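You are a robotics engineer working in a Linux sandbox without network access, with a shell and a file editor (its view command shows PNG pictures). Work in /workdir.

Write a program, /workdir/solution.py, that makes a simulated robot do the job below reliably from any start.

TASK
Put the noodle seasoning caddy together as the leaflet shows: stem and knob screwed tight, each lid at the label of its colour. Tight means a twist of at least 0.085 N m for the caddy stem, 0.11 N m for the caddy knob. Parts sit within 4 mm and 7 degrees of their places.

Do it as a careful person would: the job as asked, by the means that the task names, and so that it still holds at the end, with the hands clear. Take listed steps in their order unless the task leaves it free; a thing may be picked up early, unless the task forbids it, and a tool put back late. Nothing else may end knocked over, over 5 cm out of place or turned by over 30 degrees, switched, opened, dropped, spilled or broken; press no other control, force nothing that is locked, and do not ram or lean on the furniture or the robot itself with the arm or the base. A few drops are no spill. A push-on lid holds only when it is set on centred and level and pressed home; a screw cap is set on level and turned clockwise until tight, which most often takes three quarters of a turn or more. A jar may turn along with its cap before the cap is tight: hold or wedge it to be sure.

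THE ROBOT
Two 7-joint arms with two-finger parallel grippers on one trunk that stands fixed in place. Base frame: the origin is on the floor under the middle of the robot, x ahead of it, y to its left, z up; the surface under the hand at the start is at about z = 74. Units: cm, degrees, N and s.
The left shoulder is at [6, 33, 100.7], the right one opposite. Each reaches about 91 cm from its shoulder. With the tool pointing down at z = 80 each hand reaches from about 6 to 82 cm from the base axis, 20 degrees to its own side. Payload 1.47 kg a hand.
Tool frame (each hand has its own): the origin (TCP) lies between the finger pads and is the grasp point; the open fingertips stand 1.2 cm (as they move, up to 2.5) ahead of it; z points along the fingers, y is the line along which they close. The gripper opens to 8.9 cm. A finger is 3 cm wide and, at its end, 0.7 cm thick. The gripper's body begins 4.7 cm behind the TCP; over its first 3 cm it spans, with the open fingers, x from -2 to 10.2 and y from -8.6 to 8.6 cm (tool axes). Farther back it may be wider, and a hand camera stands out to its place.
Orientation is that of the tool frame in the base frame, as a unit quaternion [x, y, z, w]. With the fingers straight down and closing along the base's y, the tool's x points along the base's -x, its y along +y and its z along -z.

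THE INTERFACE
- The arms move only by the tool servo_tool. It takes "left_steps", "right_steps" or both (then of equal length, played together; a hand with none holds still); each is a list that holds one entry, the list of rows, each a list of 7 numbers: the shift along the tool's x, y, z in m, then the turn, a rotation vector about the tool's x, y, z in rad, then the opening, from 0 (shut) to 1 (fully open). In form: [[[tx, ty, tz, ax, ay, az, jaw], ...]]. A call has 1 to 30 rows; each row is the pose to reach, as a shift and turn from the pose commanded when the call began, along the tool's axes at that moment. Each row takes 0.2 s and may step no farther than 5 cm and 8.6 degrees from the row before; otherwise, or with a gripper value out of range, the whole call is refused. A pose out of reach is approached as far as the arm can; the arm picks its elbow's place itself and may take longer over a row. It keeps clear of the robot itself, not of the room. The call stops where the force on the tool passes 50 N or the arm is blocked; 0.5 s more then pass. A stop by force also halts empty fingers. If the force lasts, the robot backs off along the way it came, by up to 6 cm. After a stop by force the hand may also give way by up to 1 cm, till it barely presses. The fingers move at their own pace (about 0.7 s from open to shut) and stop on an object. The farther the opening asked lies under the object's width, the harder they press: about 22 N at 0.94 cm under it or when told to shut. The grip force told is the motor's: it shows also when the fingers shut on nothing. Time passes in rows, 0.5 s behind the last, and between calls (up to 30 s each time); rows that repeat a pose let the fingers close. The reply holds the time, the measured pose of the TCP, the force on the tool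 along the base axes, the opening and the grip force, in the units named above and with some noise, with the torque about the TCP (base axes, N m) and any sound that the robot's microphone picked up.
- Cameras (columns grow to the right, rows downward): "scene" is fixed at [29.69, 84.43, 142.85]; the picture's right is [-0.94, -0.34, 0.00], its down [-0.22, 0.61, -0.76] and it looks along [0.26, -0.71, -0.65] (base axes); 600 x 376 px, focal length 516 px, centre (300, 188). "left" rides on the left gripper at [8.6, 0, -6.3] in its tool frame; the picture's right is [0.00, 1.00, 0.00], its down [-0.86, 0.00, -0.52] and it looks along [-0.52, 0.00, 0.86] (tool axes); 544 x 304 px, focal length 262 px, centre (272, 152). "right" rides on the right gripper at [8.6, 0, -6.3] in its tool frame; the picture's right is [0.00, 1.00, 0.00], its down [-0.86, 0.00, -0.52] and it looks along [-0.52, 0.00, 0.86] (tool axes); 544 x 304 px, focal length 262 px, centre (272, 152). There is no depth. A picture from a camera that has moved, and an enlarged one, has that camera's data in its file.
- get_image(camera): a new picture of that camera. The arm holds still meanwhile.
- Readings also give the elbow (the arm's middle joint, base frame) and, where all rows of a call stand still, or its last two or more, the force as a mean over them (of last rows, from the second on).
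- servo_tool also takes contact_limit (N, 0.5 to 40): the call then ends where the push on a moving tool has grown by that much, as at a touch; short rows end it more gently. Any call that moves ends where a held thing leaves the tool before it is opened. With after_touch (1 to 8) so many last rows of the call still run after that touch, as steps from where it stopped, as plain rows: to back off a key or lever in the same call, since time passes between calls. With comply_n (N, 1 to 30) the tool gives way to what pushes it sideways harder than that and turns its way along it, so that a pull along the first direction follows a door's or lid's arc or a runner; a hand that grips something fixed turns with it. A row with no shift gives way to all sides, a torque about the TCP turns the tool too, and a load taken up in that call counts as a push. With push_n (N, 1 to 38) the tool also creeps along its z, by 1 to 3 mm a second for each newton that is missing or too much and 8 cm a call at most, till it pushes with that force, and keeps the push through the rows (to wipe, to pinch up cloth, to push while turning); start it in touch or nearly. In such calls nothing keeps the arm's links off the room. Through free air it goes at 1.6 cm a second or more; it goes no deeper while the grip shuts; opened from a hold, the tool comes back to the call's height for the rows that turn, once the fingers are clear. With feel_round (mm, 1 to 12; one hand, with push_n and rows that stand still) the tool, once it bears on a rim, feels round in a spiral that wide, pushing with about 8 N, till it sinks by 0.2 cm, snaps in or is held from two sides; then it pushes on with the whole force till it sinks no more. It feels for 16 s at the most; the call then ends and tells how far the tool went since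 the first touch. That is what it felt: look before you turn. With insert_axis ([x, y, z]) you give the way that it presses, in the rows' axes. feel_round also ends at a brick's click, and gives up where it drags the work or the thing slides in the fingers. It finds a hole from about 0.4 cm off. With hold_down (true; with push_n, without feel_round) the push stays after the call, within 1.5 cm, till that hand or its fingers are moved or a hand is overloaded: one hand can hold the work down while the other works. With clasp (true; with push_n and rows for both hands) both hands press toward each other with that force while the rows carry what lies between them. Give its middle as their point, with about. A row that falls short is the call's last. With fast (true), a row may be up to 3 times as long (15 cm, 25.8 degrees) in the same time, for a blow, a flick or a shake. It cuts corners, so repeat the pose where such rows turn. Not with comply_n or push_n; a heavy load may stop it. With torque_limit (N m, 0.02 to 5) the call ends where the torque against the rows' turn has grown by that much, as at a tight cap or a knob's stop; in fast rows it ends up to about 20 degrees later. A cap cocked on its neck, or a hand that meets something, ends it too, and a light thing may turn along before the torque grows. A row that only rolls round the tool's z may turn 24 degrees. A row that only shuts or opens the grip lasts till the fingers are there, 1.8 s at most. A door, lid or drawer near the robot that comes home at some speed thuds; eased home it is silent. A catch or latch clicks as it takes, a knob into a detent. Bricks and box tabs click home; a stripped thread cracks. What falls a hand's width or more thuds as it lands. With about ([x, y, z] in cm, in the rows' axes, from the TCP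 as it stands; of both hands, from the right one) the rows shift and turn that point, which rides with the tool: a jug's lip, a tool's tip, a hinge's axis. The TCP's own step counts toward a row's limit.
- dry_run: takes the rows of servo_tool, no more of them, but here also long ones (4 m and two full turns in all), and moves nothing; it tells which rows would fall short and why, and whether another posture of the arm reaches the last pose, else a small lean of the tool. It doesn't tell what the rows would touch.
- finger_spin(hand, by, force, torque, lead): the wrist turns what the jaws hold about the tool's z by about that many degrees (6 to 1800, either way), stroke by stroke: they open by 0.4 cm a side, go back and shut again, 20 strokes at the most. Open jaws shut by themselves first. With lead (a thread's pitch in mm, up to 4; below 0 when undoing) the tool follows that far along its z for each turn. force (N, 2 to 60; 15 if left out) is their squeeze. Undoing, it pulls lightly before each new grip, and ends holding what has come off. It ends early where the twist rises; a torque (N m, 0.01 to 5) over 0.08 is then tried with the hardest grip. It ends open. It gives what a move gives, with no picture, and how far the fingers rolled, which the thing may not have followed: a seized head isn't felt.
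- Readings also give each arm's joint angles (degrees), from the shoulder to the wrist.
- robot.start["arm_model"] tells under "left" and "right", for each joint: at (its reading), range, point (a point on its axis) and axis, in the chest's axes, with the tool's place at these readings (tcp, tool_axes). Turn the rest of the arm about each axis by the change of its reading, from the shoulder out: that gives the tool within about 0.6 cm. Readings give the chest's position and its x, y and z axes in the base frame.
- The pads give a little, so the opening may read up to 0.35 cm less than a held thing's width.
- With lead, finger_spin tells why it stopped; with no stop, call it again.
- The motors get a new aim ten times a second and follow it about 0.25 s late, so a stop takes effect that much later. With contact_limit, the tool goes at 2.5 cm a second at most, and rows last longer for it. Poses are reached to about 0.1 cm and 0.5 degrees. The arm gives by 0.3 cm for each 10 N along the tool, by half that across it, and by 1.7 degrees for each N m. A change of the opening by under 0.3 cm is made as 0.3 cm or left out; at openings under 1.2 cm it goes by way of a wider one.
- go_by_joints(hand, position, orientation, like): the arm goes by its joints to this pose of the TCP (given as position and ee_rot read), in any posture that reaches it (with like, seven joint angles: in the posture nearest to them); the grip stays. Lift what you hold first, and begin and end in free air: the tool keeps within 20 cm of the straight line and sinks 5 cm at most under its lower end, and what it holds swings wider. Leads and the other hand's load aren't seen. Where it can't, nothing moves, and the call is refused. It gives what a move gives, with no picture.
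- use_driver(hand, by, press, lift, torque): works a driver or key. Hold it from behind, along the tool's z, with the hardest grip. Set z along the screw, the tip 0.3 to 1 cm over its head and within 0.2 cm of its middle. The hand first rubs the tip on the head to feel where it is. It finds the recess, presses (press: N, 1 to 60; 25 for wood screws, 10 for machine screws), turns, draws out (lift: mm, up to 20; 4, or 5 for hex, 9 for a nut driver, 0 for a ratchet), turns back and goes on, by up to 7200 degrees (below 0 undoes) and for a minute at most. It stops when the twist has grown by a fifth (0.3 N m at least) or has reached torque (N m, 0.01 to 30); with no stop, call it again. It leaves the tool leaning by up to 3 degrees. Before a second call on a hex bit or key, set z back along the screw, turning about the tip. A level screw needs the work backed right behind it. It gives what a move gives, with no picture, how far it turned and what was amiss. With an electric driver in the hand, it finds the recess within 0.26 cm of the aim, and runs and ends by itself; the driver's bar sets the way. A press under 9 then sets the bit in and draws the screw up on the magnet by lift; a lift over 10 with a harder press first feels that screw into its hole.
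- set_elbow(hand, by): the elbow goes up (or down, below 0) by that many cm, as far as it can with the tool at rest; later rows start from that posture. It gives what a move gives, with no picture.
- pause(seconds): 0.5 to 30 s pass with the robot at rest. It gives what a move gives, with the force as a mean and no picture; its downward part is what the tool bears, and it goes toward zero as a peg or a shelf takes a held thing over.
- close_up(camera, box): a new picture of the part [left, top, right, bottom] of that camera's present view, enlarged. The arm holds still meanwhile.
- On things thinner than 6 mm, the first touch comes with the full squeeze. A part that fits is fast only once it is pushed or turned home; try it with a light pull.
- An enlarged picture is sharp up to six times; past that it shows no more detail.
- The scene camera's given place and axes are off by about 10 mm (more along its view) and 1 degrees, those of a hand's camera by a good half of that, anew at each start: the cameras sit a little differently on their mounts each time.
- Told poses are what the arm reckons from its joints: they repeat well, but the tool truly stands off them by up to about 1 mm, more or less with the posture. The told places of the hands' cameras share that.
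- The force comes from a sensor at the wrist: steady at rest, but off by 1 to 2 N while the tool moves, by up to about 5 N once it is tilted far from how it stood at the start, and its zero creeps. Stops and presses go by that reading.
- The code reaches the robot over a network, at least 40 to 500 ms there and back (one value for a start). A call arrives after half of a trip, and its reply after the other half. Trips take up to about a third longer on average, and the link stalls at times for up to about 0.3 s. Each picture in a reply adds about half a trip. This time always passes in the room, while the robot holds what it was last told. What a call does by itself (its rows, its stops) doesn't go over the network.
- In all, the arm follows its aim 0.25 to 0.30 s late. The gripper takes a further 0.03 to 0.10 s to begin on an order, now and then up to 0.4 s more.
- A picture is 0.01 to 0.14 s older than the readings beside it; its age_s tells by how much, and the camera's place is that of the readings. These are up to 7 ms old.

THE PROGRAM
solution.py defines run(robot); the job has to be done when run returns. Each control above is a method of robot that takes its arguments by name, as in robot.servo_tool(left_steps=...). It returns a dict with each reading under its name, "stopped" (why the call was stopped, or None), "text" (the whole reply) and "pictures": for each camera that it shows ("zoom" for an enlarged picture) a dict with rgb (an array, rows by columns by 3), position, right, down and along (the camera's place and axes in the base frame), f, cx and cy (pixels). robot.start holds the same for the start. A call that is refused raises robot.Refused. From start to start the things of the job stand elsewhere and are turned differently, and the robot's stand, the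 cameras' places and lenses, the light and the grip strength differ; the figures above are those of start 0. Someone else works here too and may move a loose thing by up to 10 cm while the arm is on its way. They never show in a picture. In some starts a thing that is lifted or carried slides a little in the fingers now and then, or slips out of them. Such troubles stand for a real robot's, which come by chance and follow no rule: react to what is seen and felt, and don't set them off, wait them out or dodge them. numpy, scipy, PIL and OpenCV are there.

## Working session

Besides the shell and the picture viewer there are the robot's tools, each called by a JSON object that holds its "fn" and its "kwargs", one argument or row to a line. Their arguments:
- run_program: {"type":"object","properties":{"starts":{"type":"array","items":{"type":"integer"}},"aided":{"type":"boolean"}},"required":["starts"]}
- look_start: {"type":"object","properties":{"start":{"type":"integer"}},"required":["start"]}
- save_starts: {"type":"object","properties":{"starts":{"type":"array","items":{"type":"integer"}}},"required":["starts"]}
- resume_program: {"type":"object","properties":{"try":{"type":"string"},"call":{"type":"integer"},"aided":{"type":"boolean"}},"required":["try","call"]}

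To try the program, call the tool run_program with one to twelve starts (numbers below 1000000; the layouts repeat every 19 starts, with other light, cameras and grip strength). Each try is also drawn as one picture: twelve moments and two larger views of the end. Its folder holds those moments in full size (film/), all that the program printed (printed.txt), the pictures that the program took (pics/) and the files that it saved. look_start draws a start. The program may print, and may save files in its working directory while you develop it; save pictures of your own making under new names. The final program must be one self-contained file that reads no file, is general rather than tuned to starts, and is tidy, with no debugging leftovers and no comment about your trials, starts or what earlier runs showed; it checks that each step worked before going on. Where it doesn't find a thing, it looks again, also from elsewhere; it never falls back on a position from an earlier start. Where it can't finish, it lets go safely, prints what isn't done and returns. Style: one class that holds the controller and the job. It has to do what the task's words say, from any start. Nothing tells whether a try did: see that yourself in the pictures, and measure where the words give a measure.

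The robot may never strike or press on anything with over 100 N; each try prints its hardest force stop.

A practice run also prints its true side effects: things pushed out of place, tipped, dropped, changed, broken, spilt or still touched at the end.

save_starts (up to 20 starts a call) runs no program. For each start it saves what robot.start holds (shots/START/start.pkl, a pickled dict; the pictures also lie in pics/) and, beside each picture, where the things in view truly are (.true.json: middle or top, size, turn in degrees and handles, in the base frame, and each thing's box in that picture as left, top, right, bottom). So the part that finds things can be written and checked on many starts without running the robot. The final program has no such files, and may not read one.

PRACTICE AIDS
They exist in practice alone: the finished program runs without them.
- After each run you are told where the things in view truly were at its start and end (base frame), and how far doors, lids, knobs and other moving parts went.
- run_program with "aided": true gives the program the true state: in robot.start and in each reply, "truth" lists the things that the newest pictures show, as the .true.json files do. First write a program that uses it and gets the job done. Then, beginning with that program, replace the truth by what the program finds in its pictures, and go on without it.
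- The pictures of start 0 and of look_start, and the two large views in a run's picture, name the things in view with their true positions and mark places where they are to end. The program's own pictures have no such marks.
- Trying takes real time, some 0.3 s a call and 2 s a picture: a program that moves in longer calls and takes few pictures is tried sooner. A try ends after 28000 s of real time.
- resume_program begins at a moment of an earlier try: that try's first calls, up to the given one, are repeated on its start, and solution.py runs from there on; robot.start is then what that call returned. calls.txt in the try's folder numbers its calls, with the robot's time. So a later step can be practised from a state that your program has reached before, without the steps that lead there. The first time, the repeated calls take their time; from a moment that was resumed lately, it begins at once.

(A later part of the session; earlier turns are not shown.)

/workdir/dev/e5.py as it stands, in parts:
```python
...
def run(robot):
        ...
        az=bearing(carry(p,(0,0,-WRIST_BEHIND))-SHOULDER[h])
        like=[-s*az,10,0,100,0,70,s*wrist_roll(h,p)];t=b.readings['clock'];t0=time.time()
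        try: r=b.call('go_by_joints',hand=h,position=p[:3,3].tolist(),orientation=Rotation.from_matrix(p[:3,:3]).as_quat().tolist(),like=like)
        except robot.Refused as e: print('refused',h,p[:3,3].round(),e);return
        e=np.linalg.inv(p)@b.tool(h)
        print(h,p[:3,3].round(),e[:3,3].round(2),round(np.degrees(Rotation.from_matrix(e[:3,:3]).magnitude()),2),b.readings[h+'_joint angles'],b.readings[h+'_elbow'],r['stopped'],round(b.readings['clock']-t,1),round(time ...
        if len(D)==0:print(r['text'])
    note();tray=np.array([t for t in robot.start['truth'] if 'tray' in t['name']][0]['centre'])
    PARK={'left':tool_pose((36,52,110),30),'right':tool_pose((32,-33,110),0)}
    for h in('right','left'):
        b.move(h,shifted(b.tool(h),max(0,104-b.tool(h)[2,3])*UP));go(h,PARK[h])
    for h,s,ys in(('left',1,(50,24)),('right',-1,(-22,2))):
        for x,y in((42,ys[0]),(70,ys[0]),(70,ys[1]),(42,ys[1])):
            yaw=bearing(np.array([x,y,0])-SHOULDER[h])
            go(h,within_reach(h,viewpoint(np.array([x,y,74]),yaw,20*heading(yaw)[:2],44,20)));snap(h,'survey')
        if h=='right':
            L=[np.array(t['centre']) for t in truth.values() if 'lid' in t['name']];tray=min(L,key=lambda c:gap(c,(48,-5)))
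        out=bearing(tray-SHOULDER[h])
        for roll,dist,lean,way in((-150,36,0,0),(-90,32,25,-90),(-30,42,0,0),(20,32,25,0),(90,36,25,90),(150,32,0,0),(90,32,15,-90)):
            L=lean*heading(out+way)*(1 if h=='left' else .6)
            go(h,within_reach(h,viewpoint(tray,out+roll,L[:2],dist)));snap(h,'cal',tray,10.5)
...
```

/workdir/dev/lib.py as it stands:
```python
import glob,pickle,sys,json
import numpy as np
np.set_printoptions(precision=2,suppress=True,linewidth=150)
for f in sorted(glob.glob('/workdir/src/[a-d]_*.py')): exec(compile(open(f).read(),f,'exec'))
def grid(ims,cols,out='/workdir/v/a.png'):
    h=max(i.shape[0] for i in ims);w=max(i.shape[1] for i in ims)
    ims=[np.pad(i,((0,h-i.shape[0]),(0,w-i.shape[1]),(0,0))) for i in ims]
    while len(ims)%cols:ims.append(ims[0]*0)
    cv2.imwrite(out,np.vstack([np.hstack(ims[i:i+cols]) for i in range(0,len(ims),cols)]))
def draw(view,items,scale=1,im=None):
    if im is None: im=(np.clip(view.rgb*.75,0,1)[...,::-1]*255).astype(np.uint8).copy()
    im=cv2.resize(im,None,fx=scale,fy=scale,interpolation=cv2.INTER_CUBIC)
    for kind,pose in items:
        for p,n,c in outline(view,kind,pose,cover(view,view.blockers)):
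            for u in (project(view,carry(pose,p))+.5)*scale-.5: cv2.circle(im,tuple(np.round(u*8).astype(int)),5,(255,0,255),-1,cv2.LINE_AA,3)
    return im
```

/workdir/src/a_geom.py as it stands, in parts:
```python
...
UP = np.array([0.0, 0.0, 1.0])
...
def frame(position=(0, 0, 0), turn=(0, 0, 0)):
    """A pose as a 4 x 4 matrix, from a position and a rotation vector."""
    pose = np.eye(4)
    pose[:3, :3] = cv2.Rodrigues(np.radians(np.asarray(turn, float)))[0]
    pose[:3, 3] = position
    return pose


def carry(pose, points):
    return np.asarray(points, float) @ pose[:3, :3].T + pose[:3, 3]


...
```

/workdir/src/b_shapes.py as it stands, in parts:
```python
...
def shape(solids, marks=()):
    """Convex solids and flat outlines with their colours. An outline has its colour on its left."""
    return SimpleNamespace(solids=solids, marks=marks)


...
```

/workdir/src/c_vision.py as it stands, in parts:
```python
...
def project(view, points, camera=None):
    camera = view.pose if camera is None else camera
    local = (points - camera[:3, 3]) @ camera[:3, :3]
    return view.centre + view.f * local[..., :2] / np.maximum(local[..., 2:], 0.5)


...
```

{"fn": "run_program", "kwargs": {
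  "starts": [1],
  "aided": true
}}

```text
start 1: the program ran to its end; ended at 79 s after 50 calls; force stops 0; side effects: none; picture: runs/010_start1/film.png
truly, at the start (base frame, cm): caddy tray middle [57.3, 26.2, 75.5], turned -92.0 degrees; seasoning pot middle [56.6, 43.8, 77.4], turned -10.0 degrees; red pot lid middle [58.6, 0.5, 74.8], turned 142.0 degrees; stopper spoon middle [78.6, -2.9, 74.9], turned 20.0 degrees; seasoning pot middle [41.5, 28.3, 77.4], turned -124.0 degrees; yellow pot lid middle [41.1, 13.5, 74.8], turned -37.0 degrees; stopper spoon middle [66.4, 4.9, 74.9], turned 95.0 degrees; seasoning pot middle [47.3, 47.4, 77.4], turned 83.0 degrees; blue pot lid middle [44.7, 4.8, 74.8], turned -89.0 degrees; stopper spoon middle [77.8, -8.7, 74.9], turned 40.0 degrees; seasoning pot middle [65.0, 57.3, 77.4], turned 112.0 degrees; green pot lid middle [56.8, 8.9, 74.8], turned -93.0 degrees; stopper spoon middle [67.7, -21.0, 74.9], turned -175.0 degrees; caddy stem middle [66.1, 13.1, 80.3], turned -103.0 degrees; caddy knob middle [72.5, 38.8, 75.7], turned -85.0 degrees; spoon block middle [69.5, -5.5, 77.9], turned -90.0 degrees
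truly, at the end (base frame, cm): caddy tray middle [57.3, 26.2, 75.5], turned -92.0 degrees; seasoning pot middle [56.6, 43.8, 77.4], turned -10.0 degrees; red pot lid middle [58.6, 0.5, 74.8], turned 142.0 degrees; seasoning pot middle [41.5, 28.3, 77.4], turned -124.0 degrees; yellow pot lid middle [41.1, 13.5, 74.8], turned -37.0 degrees; stopper spoon middle [66.4, 4.9, 74.9], turned 95.0 degrees; seasoning pot middle [47.3, 47.4, 77.4], turned 83.0 degrees; blue pot lid middle [44.7, 4.8, 74.8], turned -89.0 degrees; seasoning pot middle [65.0, 57.3, 77.4], turned 112.0 degrees; green pot lid middle [56.8, 8.9, 74.8], turned -93.0 degrees; caddy stem middle [66.1, 13.1, 80.3], turned -103.0 degrees; caddy knob middle [72.5, 38.8, 75.7], turned -85.0 degrees
1.9
left [ 53.  24. 103.] [-0.02 -0.01  0.04] 0.26 [15.4, -0.3, -4.9, 107.6, -0.1, 73.0, -146.9] [10.99, 32.1, 130.0] None 4.3 2.7
left [58. 33. 98.] [-0.01 -0.06 -0.01] 0.22 [-21.4, 15.1, 12.8, 97.7, 21.5, 76.0, -113.2] [18.09, 36.5, 127.68] None 2.1 1.2
left [ 63.  22. 108.] [-0.02 -0.05  0.02] 0.22 [8.2, 22.7, 3.9, 68.4, -1.5, 89.1, -25.8] [21.91, 30.3, 125.71] None 3.2 1.9
left [51. 28. 98.] [-0.   -0.01  0.01] 0.34 [-32.4, -25.2, 37.1, 143.4, 28.9, 34.5, -3.0] [0.3, 25.72, 129.0] None 3.0 1.6
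left [ 56.  19. 102.] [-0.04  0.04  0.01] 0.11 [42.6, 14.4, -19.5, 93.0, -19.4, 81.0, 110.2] [16.11, 26.09, 127.9] None 3.8 1.9
left [55. 28. 99.] [0.04 0.08 0.01] 0.16 [14.5, 2.7, -9.3, 110.2, 0.7, 66.9, 147.4] [12.6, 32.22, 129.7] None 2.1 1.1
left [59. 35. 97.] [0.01 0.05 0.02] 0.31 [-14.8, 13.6, 6.9, 99.5, 13.4, 71.4, 69.5] [17.71, 35.41, 127.98] None 3.0 1.6
left [ 36.  52. 110.] [-0.02 -0.07  0.01] 0.23 [-31.7, -23.7, -0.6, 118.2, -0.2, 85.2, -2.2] [-0.01, 29.41, 129.6] None 3.0 1.8
right [ 36. -24. 109.] [ 0.01 -0.06 -0.01] 0.2 [16.4, -48.6, 0.6, 142.0, 0.3, 66.6, -0.2] [-11.81, -38.2, 123.98] None 1.5 1.0
right [ 64. -23. 109.] [0.02 0.03 0.  ] 0.26 [12.1, 6.1, -2.6, 95.9, 0.6, 58.0, -0.5] [14.19, -31.52, 129.3] None 2.7 1.5
right [ 65.  -1. 109.] [-0.07  0.21 -0.07] 0.12 [28.4, 23.6, 0.1, 72.1, -0.1, 64.5, -0.1] [20.5, -25.11, 125.5] None 2.7 1.5
right [ 38.  -2. 109.] [-0.04 -0.08 -0.  ] 0.14 [41.1, -22.7, 2.7, 125.5, 1.2, 57.1, -0.8] [0.89, -37.09, 129.7] None 3.4 1.8
right [ 43.   0. 102.] [ 0.03  0.01 -0.  ] 0.21 [38.1, 4.0, 3.5, 103.7, -0.3, 72.3, 147.6] [11.49, -28.21, 129.59] None 4.3 2.4
right [43.  7. 98.] [-0.02 -0.03 -0.  ] 0.22 [52.3, 14.8, 1.2, 96.3, -16.0, 72.0, 104.4] [13.61, -23.02, 127.7] None 2.3 1.3
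right [ 52.   7. 107.] [0.02 0.02 0.02] 0.15 [40.2, 28.8, 1.0, 60.4, -0.5, 90.9, 26.7] [20.19, -20.81, 123.88] None 3.0 1.7
right [42.  4. 98.] [-0.02 -0.04 -0.07] 0.33 [38.1, -3.1, 7.6, 122.6, -0.2, 45.2, -18.5] [8.38, -30.2, 130.21] None 2.7 1.5
right [ 46.   3. 102.] [ 0.05  0.03 -0.04] 0.27 [29.0, 13.9, 7.9, 91.2, 13.1, 77.2, -100.9] [16.2, -26.5, 127.91] None 3.0 1.7
right [41.  4. 98.] [0.08 0.02 0.05] 0.35 [43.6, 7.3, 3.0, 105.8, -0.6, 66.7, -147.7] [12.31, -26.72, 129.09] None 2.4 1.3
right [40. 10. 97.] [-0.03 -0.01  0.02] 0.19 [57.7, 15.6, -2.7, 96.2, -8.7, 70.2, -76.2] [13.1, -22.19, 127.51] None 2.9 1.6
right [ 32. -33. 110.] [-0.03  0.05 -0.05] 0.26 [-0.1, -41.9, 0.0, 130.3, 0.0, 91.5, 0.1] [-9.72, -32.99, 126.01] None 2.9 1.6
```

```bash
cd /workdir; head -32 runs/010_start1/printed.txt | cut -c1-220; cat >> dev/lib.py <<'EOF'
def load(run):
    D,T,white=pickle.load(open(glob.glob(f'/workdir/runs/{run}_*/data.pkl')[0],'rb'))
    for d in D:
        d['view']=SimpleNamespace(rgb=(d['rgb']/white[d['hand']]).astype(np.float32),told=d['told'],pose=d['told'].copy(),f=d['f'],centre=d['centre'],size=np.array(d['rgb'].shape[1::-1]),blockers=d['blockers'],hand=d['hand'])
    return D,T
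EOF
python -c "
import sys;sys.path.insert(0,'dev')
from lib import *
D,T=load('010')
grid([d['rgb'][...,::-1] for d in D if d['tag']=='survey'],3)
"
```

```text
right [ 32. -33. 110.] [ 0.    0.01 -0.01] 0.28 [0.1, -41.9, -0.2, 130.3, 0.0, 91.5, 0.2] [-9.6, -33.0, 125.99] None 3.8 2.2
clock: 4.9
left_position: [46.2, 23.66, 98.52]
left_ee_rot: [-0.001, 1.0, 0.002, -0.002]
left_ft_force: [0.1, 0.0, 0.0]
left_moment: [0.0, 0.01, 0.0]
left_opening: 8.88
left_grasp_force: 0.0
left_joint angles: [80.8, -24.7, -59.5, 125.0, -22.6, 69.9, -147.9]
left_elbow: [8.91, 43.4, 128.4]
right_position: [32.0, -33.01, 110.01]
right_ee_rot: [1.0, -0.002, 0.001, -0.001]
right_ft_force: [-0.2, 0.1, -0.1]
right_moment: [-0.01, -0.03, 0.0]
right_opening: 8.88
right_grasp_force: 0.1
right_joint angles: [0.1, -41.9, -0.2, 130.3, 0.0, 91.5, 0.2]
right_elbow: [-9.6, -33.0, 125.99]
chest position: [-0.0, 0.0, 100.69]
chest axes: [[1.0, 0.0, 0.0], [0.0, 1.0, 0.0], [0.0, 0.0, 1.0]]
left [ 36.  52. 110.] [-0.04  0.    0.02] 0.35 [-32.0, -23.7, -0.3, 118.2, 0.0, 85.3, -2.2] [0.1, 29.29, 129.61] None 3.9 2.6
clock: 10.3
left_position: [35.97, 51.98, 109.98]
left_ee_rot: [0.965, 0.261, 0.002, 0.0]
left_ft_force: [0.1, 0.2, 0.2]
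left_moment: [-0.02, 0.02, 0.0]
left_opening: 8.88
left_grasp_force: 0.1
left_joint angles: [-32.0, -23.7, -0.3, 118.2, 0.0, 85.3, -2.2]
left_elbow: [0.1, 29.29, 129.61]
right_position: [32.01, -33.01, 109.99]
right_ee_rot: [1.0, -0.001, 0.0, -0.001]
```

View /workdir/v/a.png

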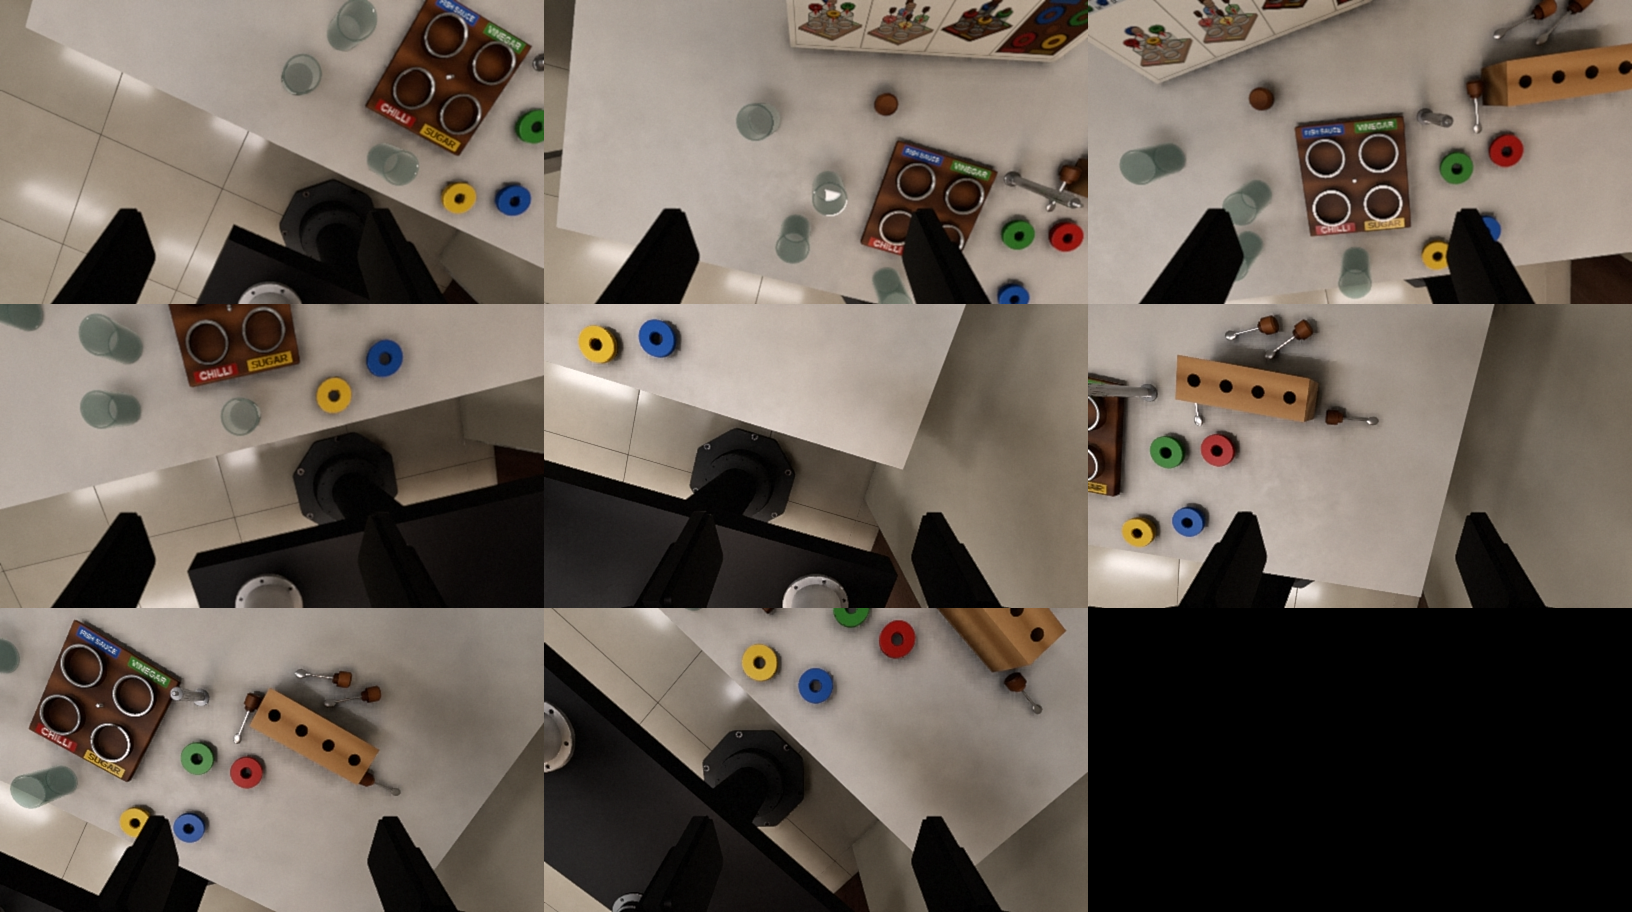

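```bash
cd /workdir; sed -i 's/((42,ys\[0\]),(70,ys\[0\]),(70,ys\[1\]),(42,ys\[1\]))/((48,ys[0]),(72,ys[0]),(72,ys[1]),(48,ys[1]))/; s/(-22,2)/(-20,2)/; s/(32,-33,110)/(32,-30,110)/; s/^        print(h,p.*$/        if r["stopped"] or np.linalg.norm(e[:3,3])>.3:print(h,p[:3,3].round(),e[:3,3].round(2),r["stopped"])/; /len(D)==0/d' dev/e5.py; cat src/[a-e]_*.py dev/e5.py > solution.py
```

```text
(no output)
```

{"fn": "run_program", "kwargs": {
  "starts": [3,5,6,12,16,17],
  "aided": true
}}

```text
start 3: the program ran to its end; ended at 65 s after 50 calls; force stops 0; side effects: none; picture: runs/011_start3/film.png
truly, at the start (base frame, cm): caddy tray middle [48.1, 20.3, 75.5], turned -88.0 degrees; seasoning pot middle [40.9, 43.9, 77.4], turned -177.0 degrees; red pot lid middle [45.2, -5.5, 74.8], turned -81.0 degrees; stopper spoon middle [62.8, -7.7, 74.9], turned 63.0 degrees; seasoning pot middle [33.5, 58.8, 77.4], turned -7.0 degrees; yellow pot lid middle [38.5, 6.1, 74.8], turned -89.0 degrees; stopper spoon middle [43.8, -16.6, 74.9], turned 154.0 degrees; seasoning pot middle [30.7, 20.1, 77.4], turned 128.0 degrees; blue pot lid middle [34.4, -6.6, 74.8], turned 173.0 degrees; stopper spoon middle [61.7, 11.0, 74.9], turned -43.0 degrees; seasoning pot middle [53.0, 44.0, 77.4], turned 156.0 degrees; green pot lid middle [51.8, 5.8, 74.8], turned -86.0 degrees; stopper spoon middle [47.7, -9.6, 75.6], turned 14.0 degrees; caddy stem middle [59.5, 5.1, 80.3], turned -88.0 degrees; caddy knob middle [56.6, 34.8, 75.7], turned 151.0 degrees; spoon block middle [56.6, -19.1, 77.9], turned -92.0 degrees
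truly, at the end (base frame, cm): caddy tray middle [48.1, 20.3, 75.5], turned -88.0 degrees; seasoning pot middle [40.9, 43.9, 77.4], turned -177.0 degrees; red pot lid middle [45.2, -5.5, 74.8], turned -81.0 degrees; stopper spoon middle [62.8, -7.7, 74.9], turned 63.0 degrees; seasoning pot middle [33.5, 58.8, 77.4], turned -7.0 degrees; yellow pot lid middle [38.5, 6.1, 74.8], turned -89.0 degrees; stopper spoon middle [43.8, -16.6, 74.9], turned 154.0 degrees; seasoning pot middle [30.7, 20.1, 77.4], turned 128.0 degrees; blue pot lid middle [34.4, -6.6, 74.8], turned 173.0 degrees; stopper spoon middle [61.7, 11.0, 74.9], turned -43.0 degrees; seasoning pot middle [53.0, 44.0, 77.4], turned 156.0 degrees; green pot lid middle [51.8, 5.8, 74.8], turned -86.0 degrees; stopper spoon middle [47.7, -9.6, 75.6], turned 14.0 degrees; caddy stem middle [59.5, 5.1, 80.3], turned -88.0 degrees; caddy knob middle [56.6, 34.8, 75.7], turned 151.0 degrees; spoon block middle [56.6, -19.1, 77.9], turned -92.0 degrees

start 5: the program ran to its end; ended at 69 s after 50 calls; force stops 0; side effects: none; picture: runs/011_start5/film.png
truly, at the start (base frame, cm): caddy tray middle [35.6, 26.9, 75.5], turned -75.0 degrees; seasoning pot middle [38.2, 47.1, 77.4], turned 55.0 degrees; red pot lid middle [40.0, -2.3, 74.8], turned -103.0 degrees; stopper spoon middle [61.2, 3.2, 74.9], turned 176.0 degrees; seasoning pot middle [45.1, 59.7, 77.4], turned -153.0 degrees; yellow pot lid middle [27.2, 5.5, 74.8], turned 108.0 degrees; stopper spoon middle [51.8, 17.6, 74.9], turned -67.0 degrees; seasoning pot middle [67.4, 51.6, 77.4], turned -164.0 degrees; blue pot lid middle [34.0, -12.1, 74.8], turned -172.0 degrees; stopper spoon middle [59.7, -20.4,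 74.9], turned 154.0 degrees; seasoning pot middle [53.0, 25.2, 77.4], turned -179.0 degrees; green pot lid middle [45.8, 6.9, 74.8], turned -101.0 degrees; stopper spoon middle [49.8, -21.1, 74.9], turned 150.0 degrees; caddy stem middle [59.6, 19.7, 80.3], turned -102.0 degrees; caddy knob middle [54.0, 41.5, 75.7], turned -162.0 degrees; spoon block middle [54.5, -5.5, 77.9], turned -90.0 degrees
truly, at the end (base frame, cm): caddy tray middle [35.6, 26.9, 75.5], turned -75.0 degrees; seasoning pot middle [38.2, 47.1, 77.4], turned 55.0 degrees; red pot lid middle [40.0, -2.3, 74.8], turned -103.0 degrees; stopper spoon middle [61.2, 3.2, 74.9], turned 176.0 degrees; seasoning pot middle [45.1, 59.7, 77.4], turned -153.0 degrees; yellow pot lid middle [27.2, 5.5, 74.8], turned 108.0 degrees; stopper spoon middle [51.8, 17.6, 74.9], turned -67.0 degrees; seasoning pot middle [67.4, 51.6, 77.4], turned -164.0 degrees; blue pot lid middle [34.0, -12.1, 74.8], turned -172.0 degrees; stopper spoon middle [59.7, -20.4, 74.9], turned 154.0 degrees; seasoning pot middle [53.0, 25.2, 77.4], turned -179.0 degrees; green pot lid middle [45.8, 6.9, 74.8], turned -101.0 degrees; stopper spoon middle [49.8, -21.1, 74.9], turned 150.0 degrees; caddy stem middle [59.6, 19.7, 80.3], turned -102.0 degrees; caddy knob middle [54.0, 41.5, 75.7], turned -162.0 degrees

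start 6: the program ran to its end; ended at 68 s after 50 calls; force stops 0; side effects: none; picture: runs/011_start6/film.png
truly, at the start (base frame, cm): caddy tray middle [57.2, 8.3, 75.5], turned -89.0 degrees; seasoning pot middle [62.3, 29.4, 77.4], turned 156.0 degrees; red pot lid middle [58.9, -21.4, 74.8], turned -99.0 degrees; stopper spoon middle [73.0, 10.8, 74.9], turned -16.0 degrees; seasoning pot middle [58.5, 48.5, 77.4], turned 54.0 degrees; yellow pot lid middle [42.1, -5.4, 74.8], turned 76.0 degrees; stopper spoon middle [77.9, -24.4, 74.9], turned 131.0 degrees; seasoning pot middle [71.2, 27.0, 77.4], turned 0.0 degrees; blue pot lid middle [44.3, -17.0, 74.8], turned 44.0 degrees; stopper spoon middle [68.6, -32.9, 74.9], turned 64.0 degrees; seasoning pot middle [45.5, 24.1, 77.4], turned -22.0 degrees; green pot lid middle [60.6, -7.8, 74.8], turned -113.0 degrees; stopper spoon middle [65.3, -13.8, 74.9], turned -2.0 degrees; caddy stem middle [69.6, -4.3, 80.3], turned -93.0 degrees; caddy knob middle [71.9, 37.0, 75.7], turned -140.0 degrees; leaflet middle [93.6, 11.5, 87.3], turned -82.0 degrees
truly, at the end (base frame, cm): caddy tray middle [57.2, 8.3, 75.5], turned -89.0 degrees; seasoning pot middle [62.3, 29.4, 77.4], turned 156.0 degrees; stopper spoon middle [73.0, 10.8, 74.9], turned -16.0 degrees; seasoning pot middle [58.5, 48.5, 77.4], turned 54.0 degrees; yellow pot lid middle [42.1, -5.4, 74.8], turned 76.0 degrees; seasoning pot middle [71.2, 27.0, 77.4], turned 0.0 degrees; blue pot lid middle [44.3, -17.0, 74.8], turned 44.0 degrees; seasoning pot middle [45.5, 24.1, 77.4], turned -22.0 degrees; green pot lid middle [60.6, -7.8, 74.8], turned -113.0 degrees; caddy stem middle [69.6, -4.3, 80.3], turned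 -93.0 degrees; caddy knob middle [71.9, 37.0, 75.7], turned -140.0 degrees

start 12: the program ran to its end; ended at 80 s after 50 calls; force stops 0; side effects: none; picture: runs/011_start12/film.png
truly, at the start (base frame, cm): caddy tray middle [56.7, 26.2, 75.5], turned -93.0 degrees; seasoning pot middle [57.1, 42.4, 77.4], turned 75.0 degrees; red pot lid middle [59.9, 0.1, 74.8], turned 100.0 degrees; stopper spoon middle [63.9, 6.5, 75.2], turned -175.0 degrees; seasoning pot middle [71.1, 50.7, 77.4], turned -35.0 degrees; yellow pot lid middle [44.4, 7.9, 74.8], turned -99.0 degrees; stopper spoon middle [67.5, -12.9, 74.9], turned -165.0 degrees; seasoning pot middle [41.1, 25.3, 77.4], turned 160.0 degrees; blue pot lid middle [46.3, -3.7, 74.8], turned 177.0 degrees; stopper spoon middle [54.4, -9.4, 74.9], turned 144.0 degrees; seasoning pot middle [56.4, 56.0, 77.4], turned 84.0 degrees; green pot lid middle [55.5, 10.6, 74.8], turned -152.0 degrees; stopper spoon middle [72.6, 6.3, 75.2], turned -95.0 degrees; caddy stem middle [74.8, 10.2, 80.3], turned -116.0 degrees; caddy knob middle [73.9, 31.6, 75.7], turned 65.0 degrees; spoon block middle [73.2, -7.9, 77.9], turned -92.0 degrees
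truly, at the end (base frame, cm): caddy tray middle [56.7, 26.2, 75.5], turned -93.0 degrees; seasoning pot middle [57.1, 42.4, 77.4], turned 75.0 degrees; red pot lid middle [59.9, 0.1, 74.8], turned 100.0 degrees; stopper spoon middle [63.9, 6.5, 75.2], turned -175.0 degrees; seasoning pot middle [71.1, 50.7, 77.4], turned -35.0 degrees; yellow pot lid middle [44.4, 7.9, 74.8], turned -99.0 degrees; stopper spoon middle [67.5, -12.9, 74.9], turned -165.0 degrees; seasoning pot middle [41.1, 25.3, 77.4], turned 160.0 degrees; blue pot lid middle [46.3, -3.7, 74.8], turned 177.0 degrees; stopper spoon middle [54.4, -9.4, 74.9], turned 144.0 degrees; seasoning pot middle [56.4, 56.0, 77.4], turned 84.0 degrees; green pot lid middle [55.5, 10.6, 74.8], turned -152.0 degrees; stopper spoon middle [72.6, 6.3, 75.2], turned -95.0 degrees; caddy knob middle [73.9, 31.6, 75.7], turned 65.0 degrees

start 16: the program ran to its end; ended at 73 s after 50 calls; force stops 0; side effects: none; picture: runs/011_start16/film.png
truly, at the start (base frame, cm): caddy tray middle [41.1, 22.1, 75.5], turned 176.0 degrees; seasoning pot middle [57.3, 23.7, 77.4], turned -136.0 degrees; red pot lid middle [43.0, -3.8, 74.8], turned -9.0 degrees; stopper spoon middle [58.0, 8.3, 74.9], turned 82.0 degrees; seasoning pot middle [52.9, 42.3, 77.4], turned 7.0 degrees; yellow pot lid middle [38.1, 4.7, 74.8], turned -74.0 degrees; stopper spoon middle [27.2, 0.6, 74.9], turned -176.0 degrees; seasoning pot middle [35.5, 40.0, 77.4], turned -128.0 degrees; blue pot lid middle [43.1, -16.3, 74.8], turned 45.0 degrees; stopper spoon middle [59.8, -12.0, 74.9], turned -7.0 degrees; seasoning pot middle [29.5, 49.5, 77.4], turned -171.0 degrees; green pot lid middle [47.5, 5.2,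 74.8], turned 104.0 degrees; stopper spoon middle [53.2, -4.8, 74.9], turned -94.0 degrees; caddy stem middle [54.5, 3.9, 80.3], turned -95.0 degrees; caddy knob middle [57.7, 31.2, 75.7], turned -89.0 degrees; spoon block middle [52.5, -15.6, 77.9], turned -88.0 degrees
truly, at the end (base frame, cm): caddy tray middle [41.1, 22.1, 75.5], turned 176.0 degrees; seasoning pot middle [57.3, 23.7, 77.4], turned -136.0 degrees; red pot lid middle [43.0, -3.8, 74.8], turned -9.0 degrees; stopper spoon middle [58.0, 8.3, 74.9], turned 82.0 degrees; seasoning pot middle [52.9, 42.3, 77.4], turned 7.0 degrees; yellow pot lid middle [38.1, 4.7, 74.8], turned -74.0 degrees; stopper spoon middle [27.2, 0.6, 74.9], turned -176.0 degrees; seasoning pot middle [35.5, 40.0, 77.4], turned -128.0 degrees; blue pot lid middle [43.1, -16.3, 74.8], turned 45.0 degrees; stopper spoon middle [59.8, -12.0, 74.9], turned -7.0 degrees; seasoning pot middle [29.5, 49.5, 77.4], turned -171.0 degrees; green pot lid middle [47.5, 5.2, 74.8], turned 104.0 degrees; stopper spoon middle [53.2, -4.8, 74.9], turned -94.0 degrees; caddy stem middle [54.5, 3.9, 80.3], turned -95.0 degrees; caddy knob middle [57.7, 31.2, 75.7], turned -89.0 degrees; spoon block middle [52.5, -15.6, 77.9], turned -88.0 degrees

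start 17: the program ran to its end; ended at 79 s after 50 calls; force stops 0; side effects: none; picture: runs/011_start17/film.png
truly, at the start (base frame, cm): caddy tray middle [58.1, 27.9, 75.5], turned -92.0 degrees; seasoning pot middle [76.7, 34.0, 77.4], turned 2.0 degrees; red pot lid middle [55.6, -2.1, 74.8], turned -14.0 degrees; seasoning pot middle [42.2, 59.8, 77.4], turned 90.0 degrees; yellow pot lid middle [47.7, 9.6, 74.8], turned -58.0 degrees; stopper spoon middle [71.4, 23.3, 74.9], turned -149.0 degrees; seasoning pot middle [63.3, 62.5, 77.4], turned 172.0 degrees; blue pot lid middle [51.8, -16.8, 74.8], turned 167.0 degrees; stopper spoon middle [78.3, -2.6, 74.9], turned 64.0 degrees; seasoning pot middle [74.3, 44.0, 77.4], turned 66.0 degrees; green pot lid middle [62.4, 8.9, 74.8], turned -82.0 degrees; stopper spoon middle [73.4, 18.5, 74.9], turned -61.0 degrees; caddy stem middle [70.0, 10.7, 80.3], turned -112.0 degrees; caddy knob middle [66.4, 43.7, 75.7], turned 96.0 degrees; spoon block middle [69.5, -5.5, 77.9], turned -90.0 degrees
truly, at the end (base frame, cm): caddy tray middle [58.1, 27.9, 75.5], turned -92.0 degrees; seasoning pot middle [76.7, 34.0, 77.4], turned 2.0 degrees; red pot lid middle [55.6, -2.1, 74.8], turned -14.0 degrees; seasoning pot middle [42.2, 59.8, 77.4], turned 90.0 degrees; yellow pot lid middle [47.7, 9.6, 74.8], turned -58.0 degrees; stopper spoon middle [71.4, 23.3, 74.9], turned -149.0 degrees; seasoning pot middle [63.3, 62.5, 77.4], turned 172.0 degrees; blue pot lid middle [51.8, -16.8, 74.8], turned 167.0 degrees; stopper spoon middle [78.3, -2.6, 74.9], turned 64.0 degrees; seasoning pot middle [74.3, 44.0, 77.4], turned 66.0 degrees; green pot lid middle [62.4, 8.9, 74.8], turned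 -82.0 degrees; stopper spoon middle [73.4, 18.5, 74.9], turned -61.0 degrees; caddy stem middle [70.0, 10.7, 80.3], turned -112.0 degrees; caddy knob middle [66.4, 43.7, 75.7], turned 96.0 degrees
```

```bash
cd /workdir; cat runs/011*/printed.txt; sed -i "s#runs/{run}_\*/data.pkl#runs/*_start{run}/data.pkl#" dev/lib.py; python -c "
import sys;sys.path.insert(0,'dev')
from lib import *
ims=[]
for s in (3,5,6,12,16,17):
    D,T=load(s);S=[d['rgb'][...,::-1] for d in D if d['tag']=='survey'];ims+=[S[2],S[5],S[6]]
grid(ims,3)
"
```

```text
(no output)
```

View /workdir/v/a.png

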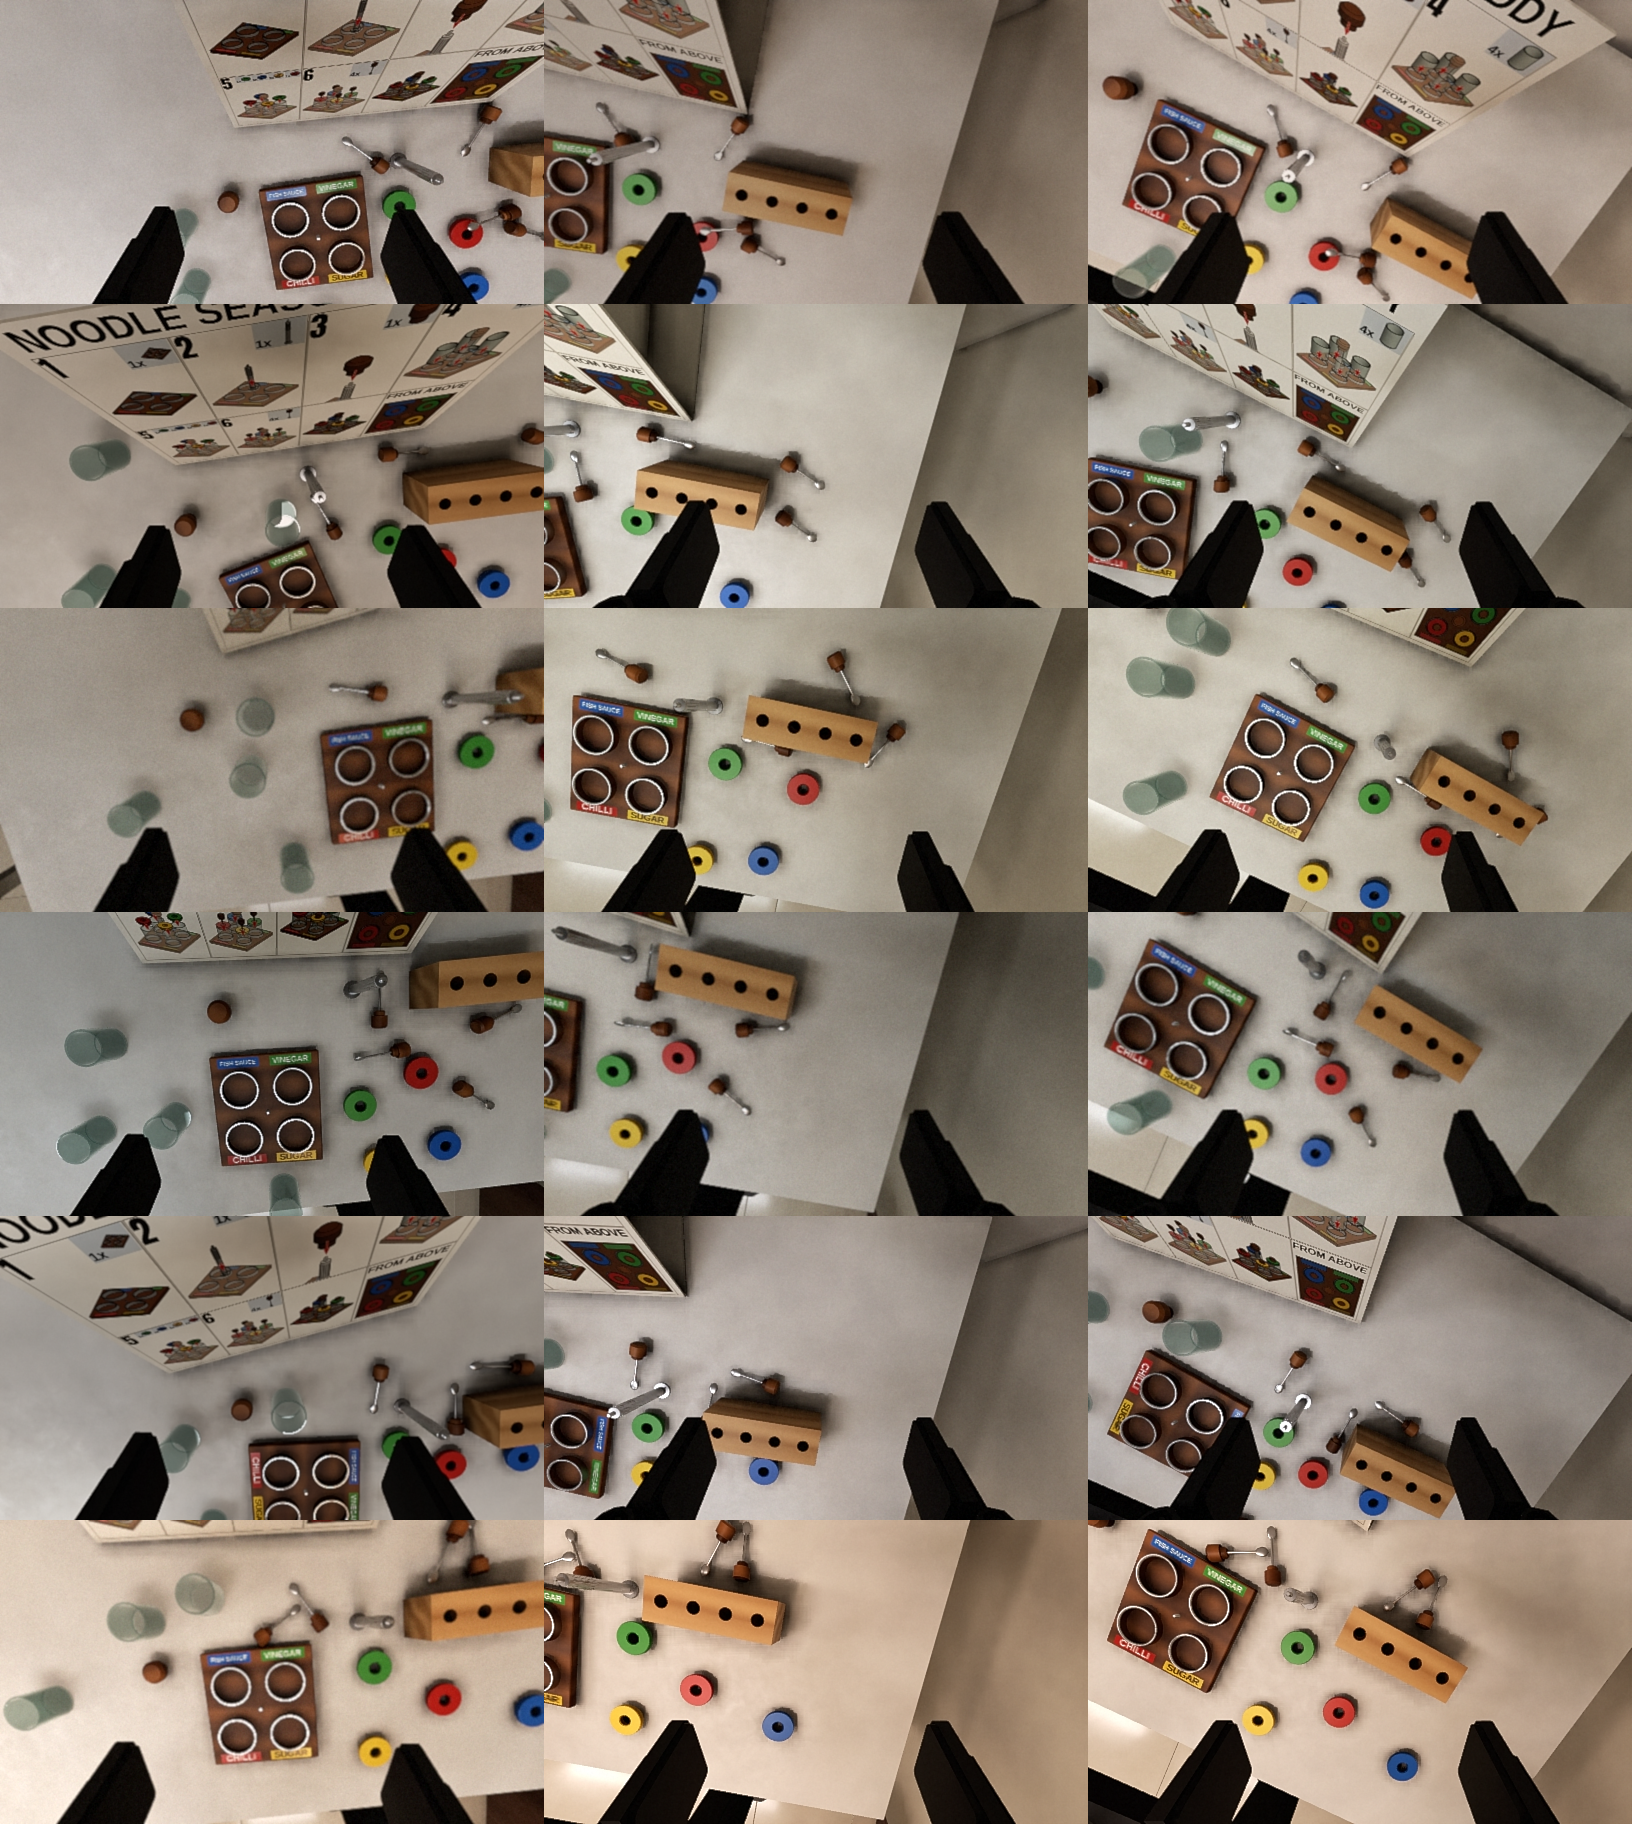

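```bash
cd /workdir; cat > dev/t2.py <<'EOF'
import sys;sys.path.insert(0,'dev')
from lib import *
ims=[]
for s in (1,3,5,6,12,16,17):
    D,T=load(s)
    L=[t for t in T if 'leaf' in t['name']];print(s,len(T),[(t['centre'],t['size'],t['yaw'],t['tilt']) for t in L])
    if s in(3,5,16) and L:
        t=L[0];P=frame((*t['centre'][:2],74),(t['yaw']+90)*UP)
        a=np.radians(55);u,v=np.meshgrid(np.arange(25,-25,-1/12),np.arange(35,-3,-1/12))
        pts=np.stack([-9.65+v*np.cos(a),u,v*np.sin(a)],-1)
        for k in (2,6):
            w=[d['view'] for d in D if d['tag']=='survey'][k]
            im=cv2.remap(w.rgb,project(w,carry(P,pts)).astype(np.float32),None,cv2.INTER_CUBIC);im=(np.clip(im*.7,0,1)[...,::-1]*255).astype(np.uint8).copy()
            for y in range(-20,21,5):cv2.putText(im,str(y),((25-y)*12-4,450),0,.35,(0,0,255));cv2.line(im,((25-y)*12,430),((25-y)*12,438),(0,0,255))
            for y in range(0,35,5):cv2.putText(im,str(y),(10,(35-y)*12+3),0,.35,(0,0,255));cv2.line(im,(0,(35-y)*12),(8,(35-y)*12),(0,0,255))
            ims.append(im)
grid(ims,2)
EOF
python dev/t2.py
```

```text
1 17 [([91.0, 37.0, 87.3], [42.0, 19.3, 26.5], -78.0, 0)]
3 17 [([77.8, 10.8, 87.3], [42.0, 19.3, 26.5], -92.0, 0)]
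5 17 [([74.2, 20.8, 87.3], [42.0, 19.3, 26.5], -89.0, 0)]
6 17 [([93.6, 11.5, 87.3], [42.0, 19.3, 26.5], -82.0, 0)]
12 17 [([90.6, 20.9, 87.3], [42.0, 19.3, 26.5], -95.0, 0)]
16 17 [([77.6, 23.5, 87.3], [42.0, 19.3, 26.5], -81.0, 0)]
17 17 [([94.7, 27.3, 87.3], [42.0, 19.3, 26.5], -95.0, 0)]
```

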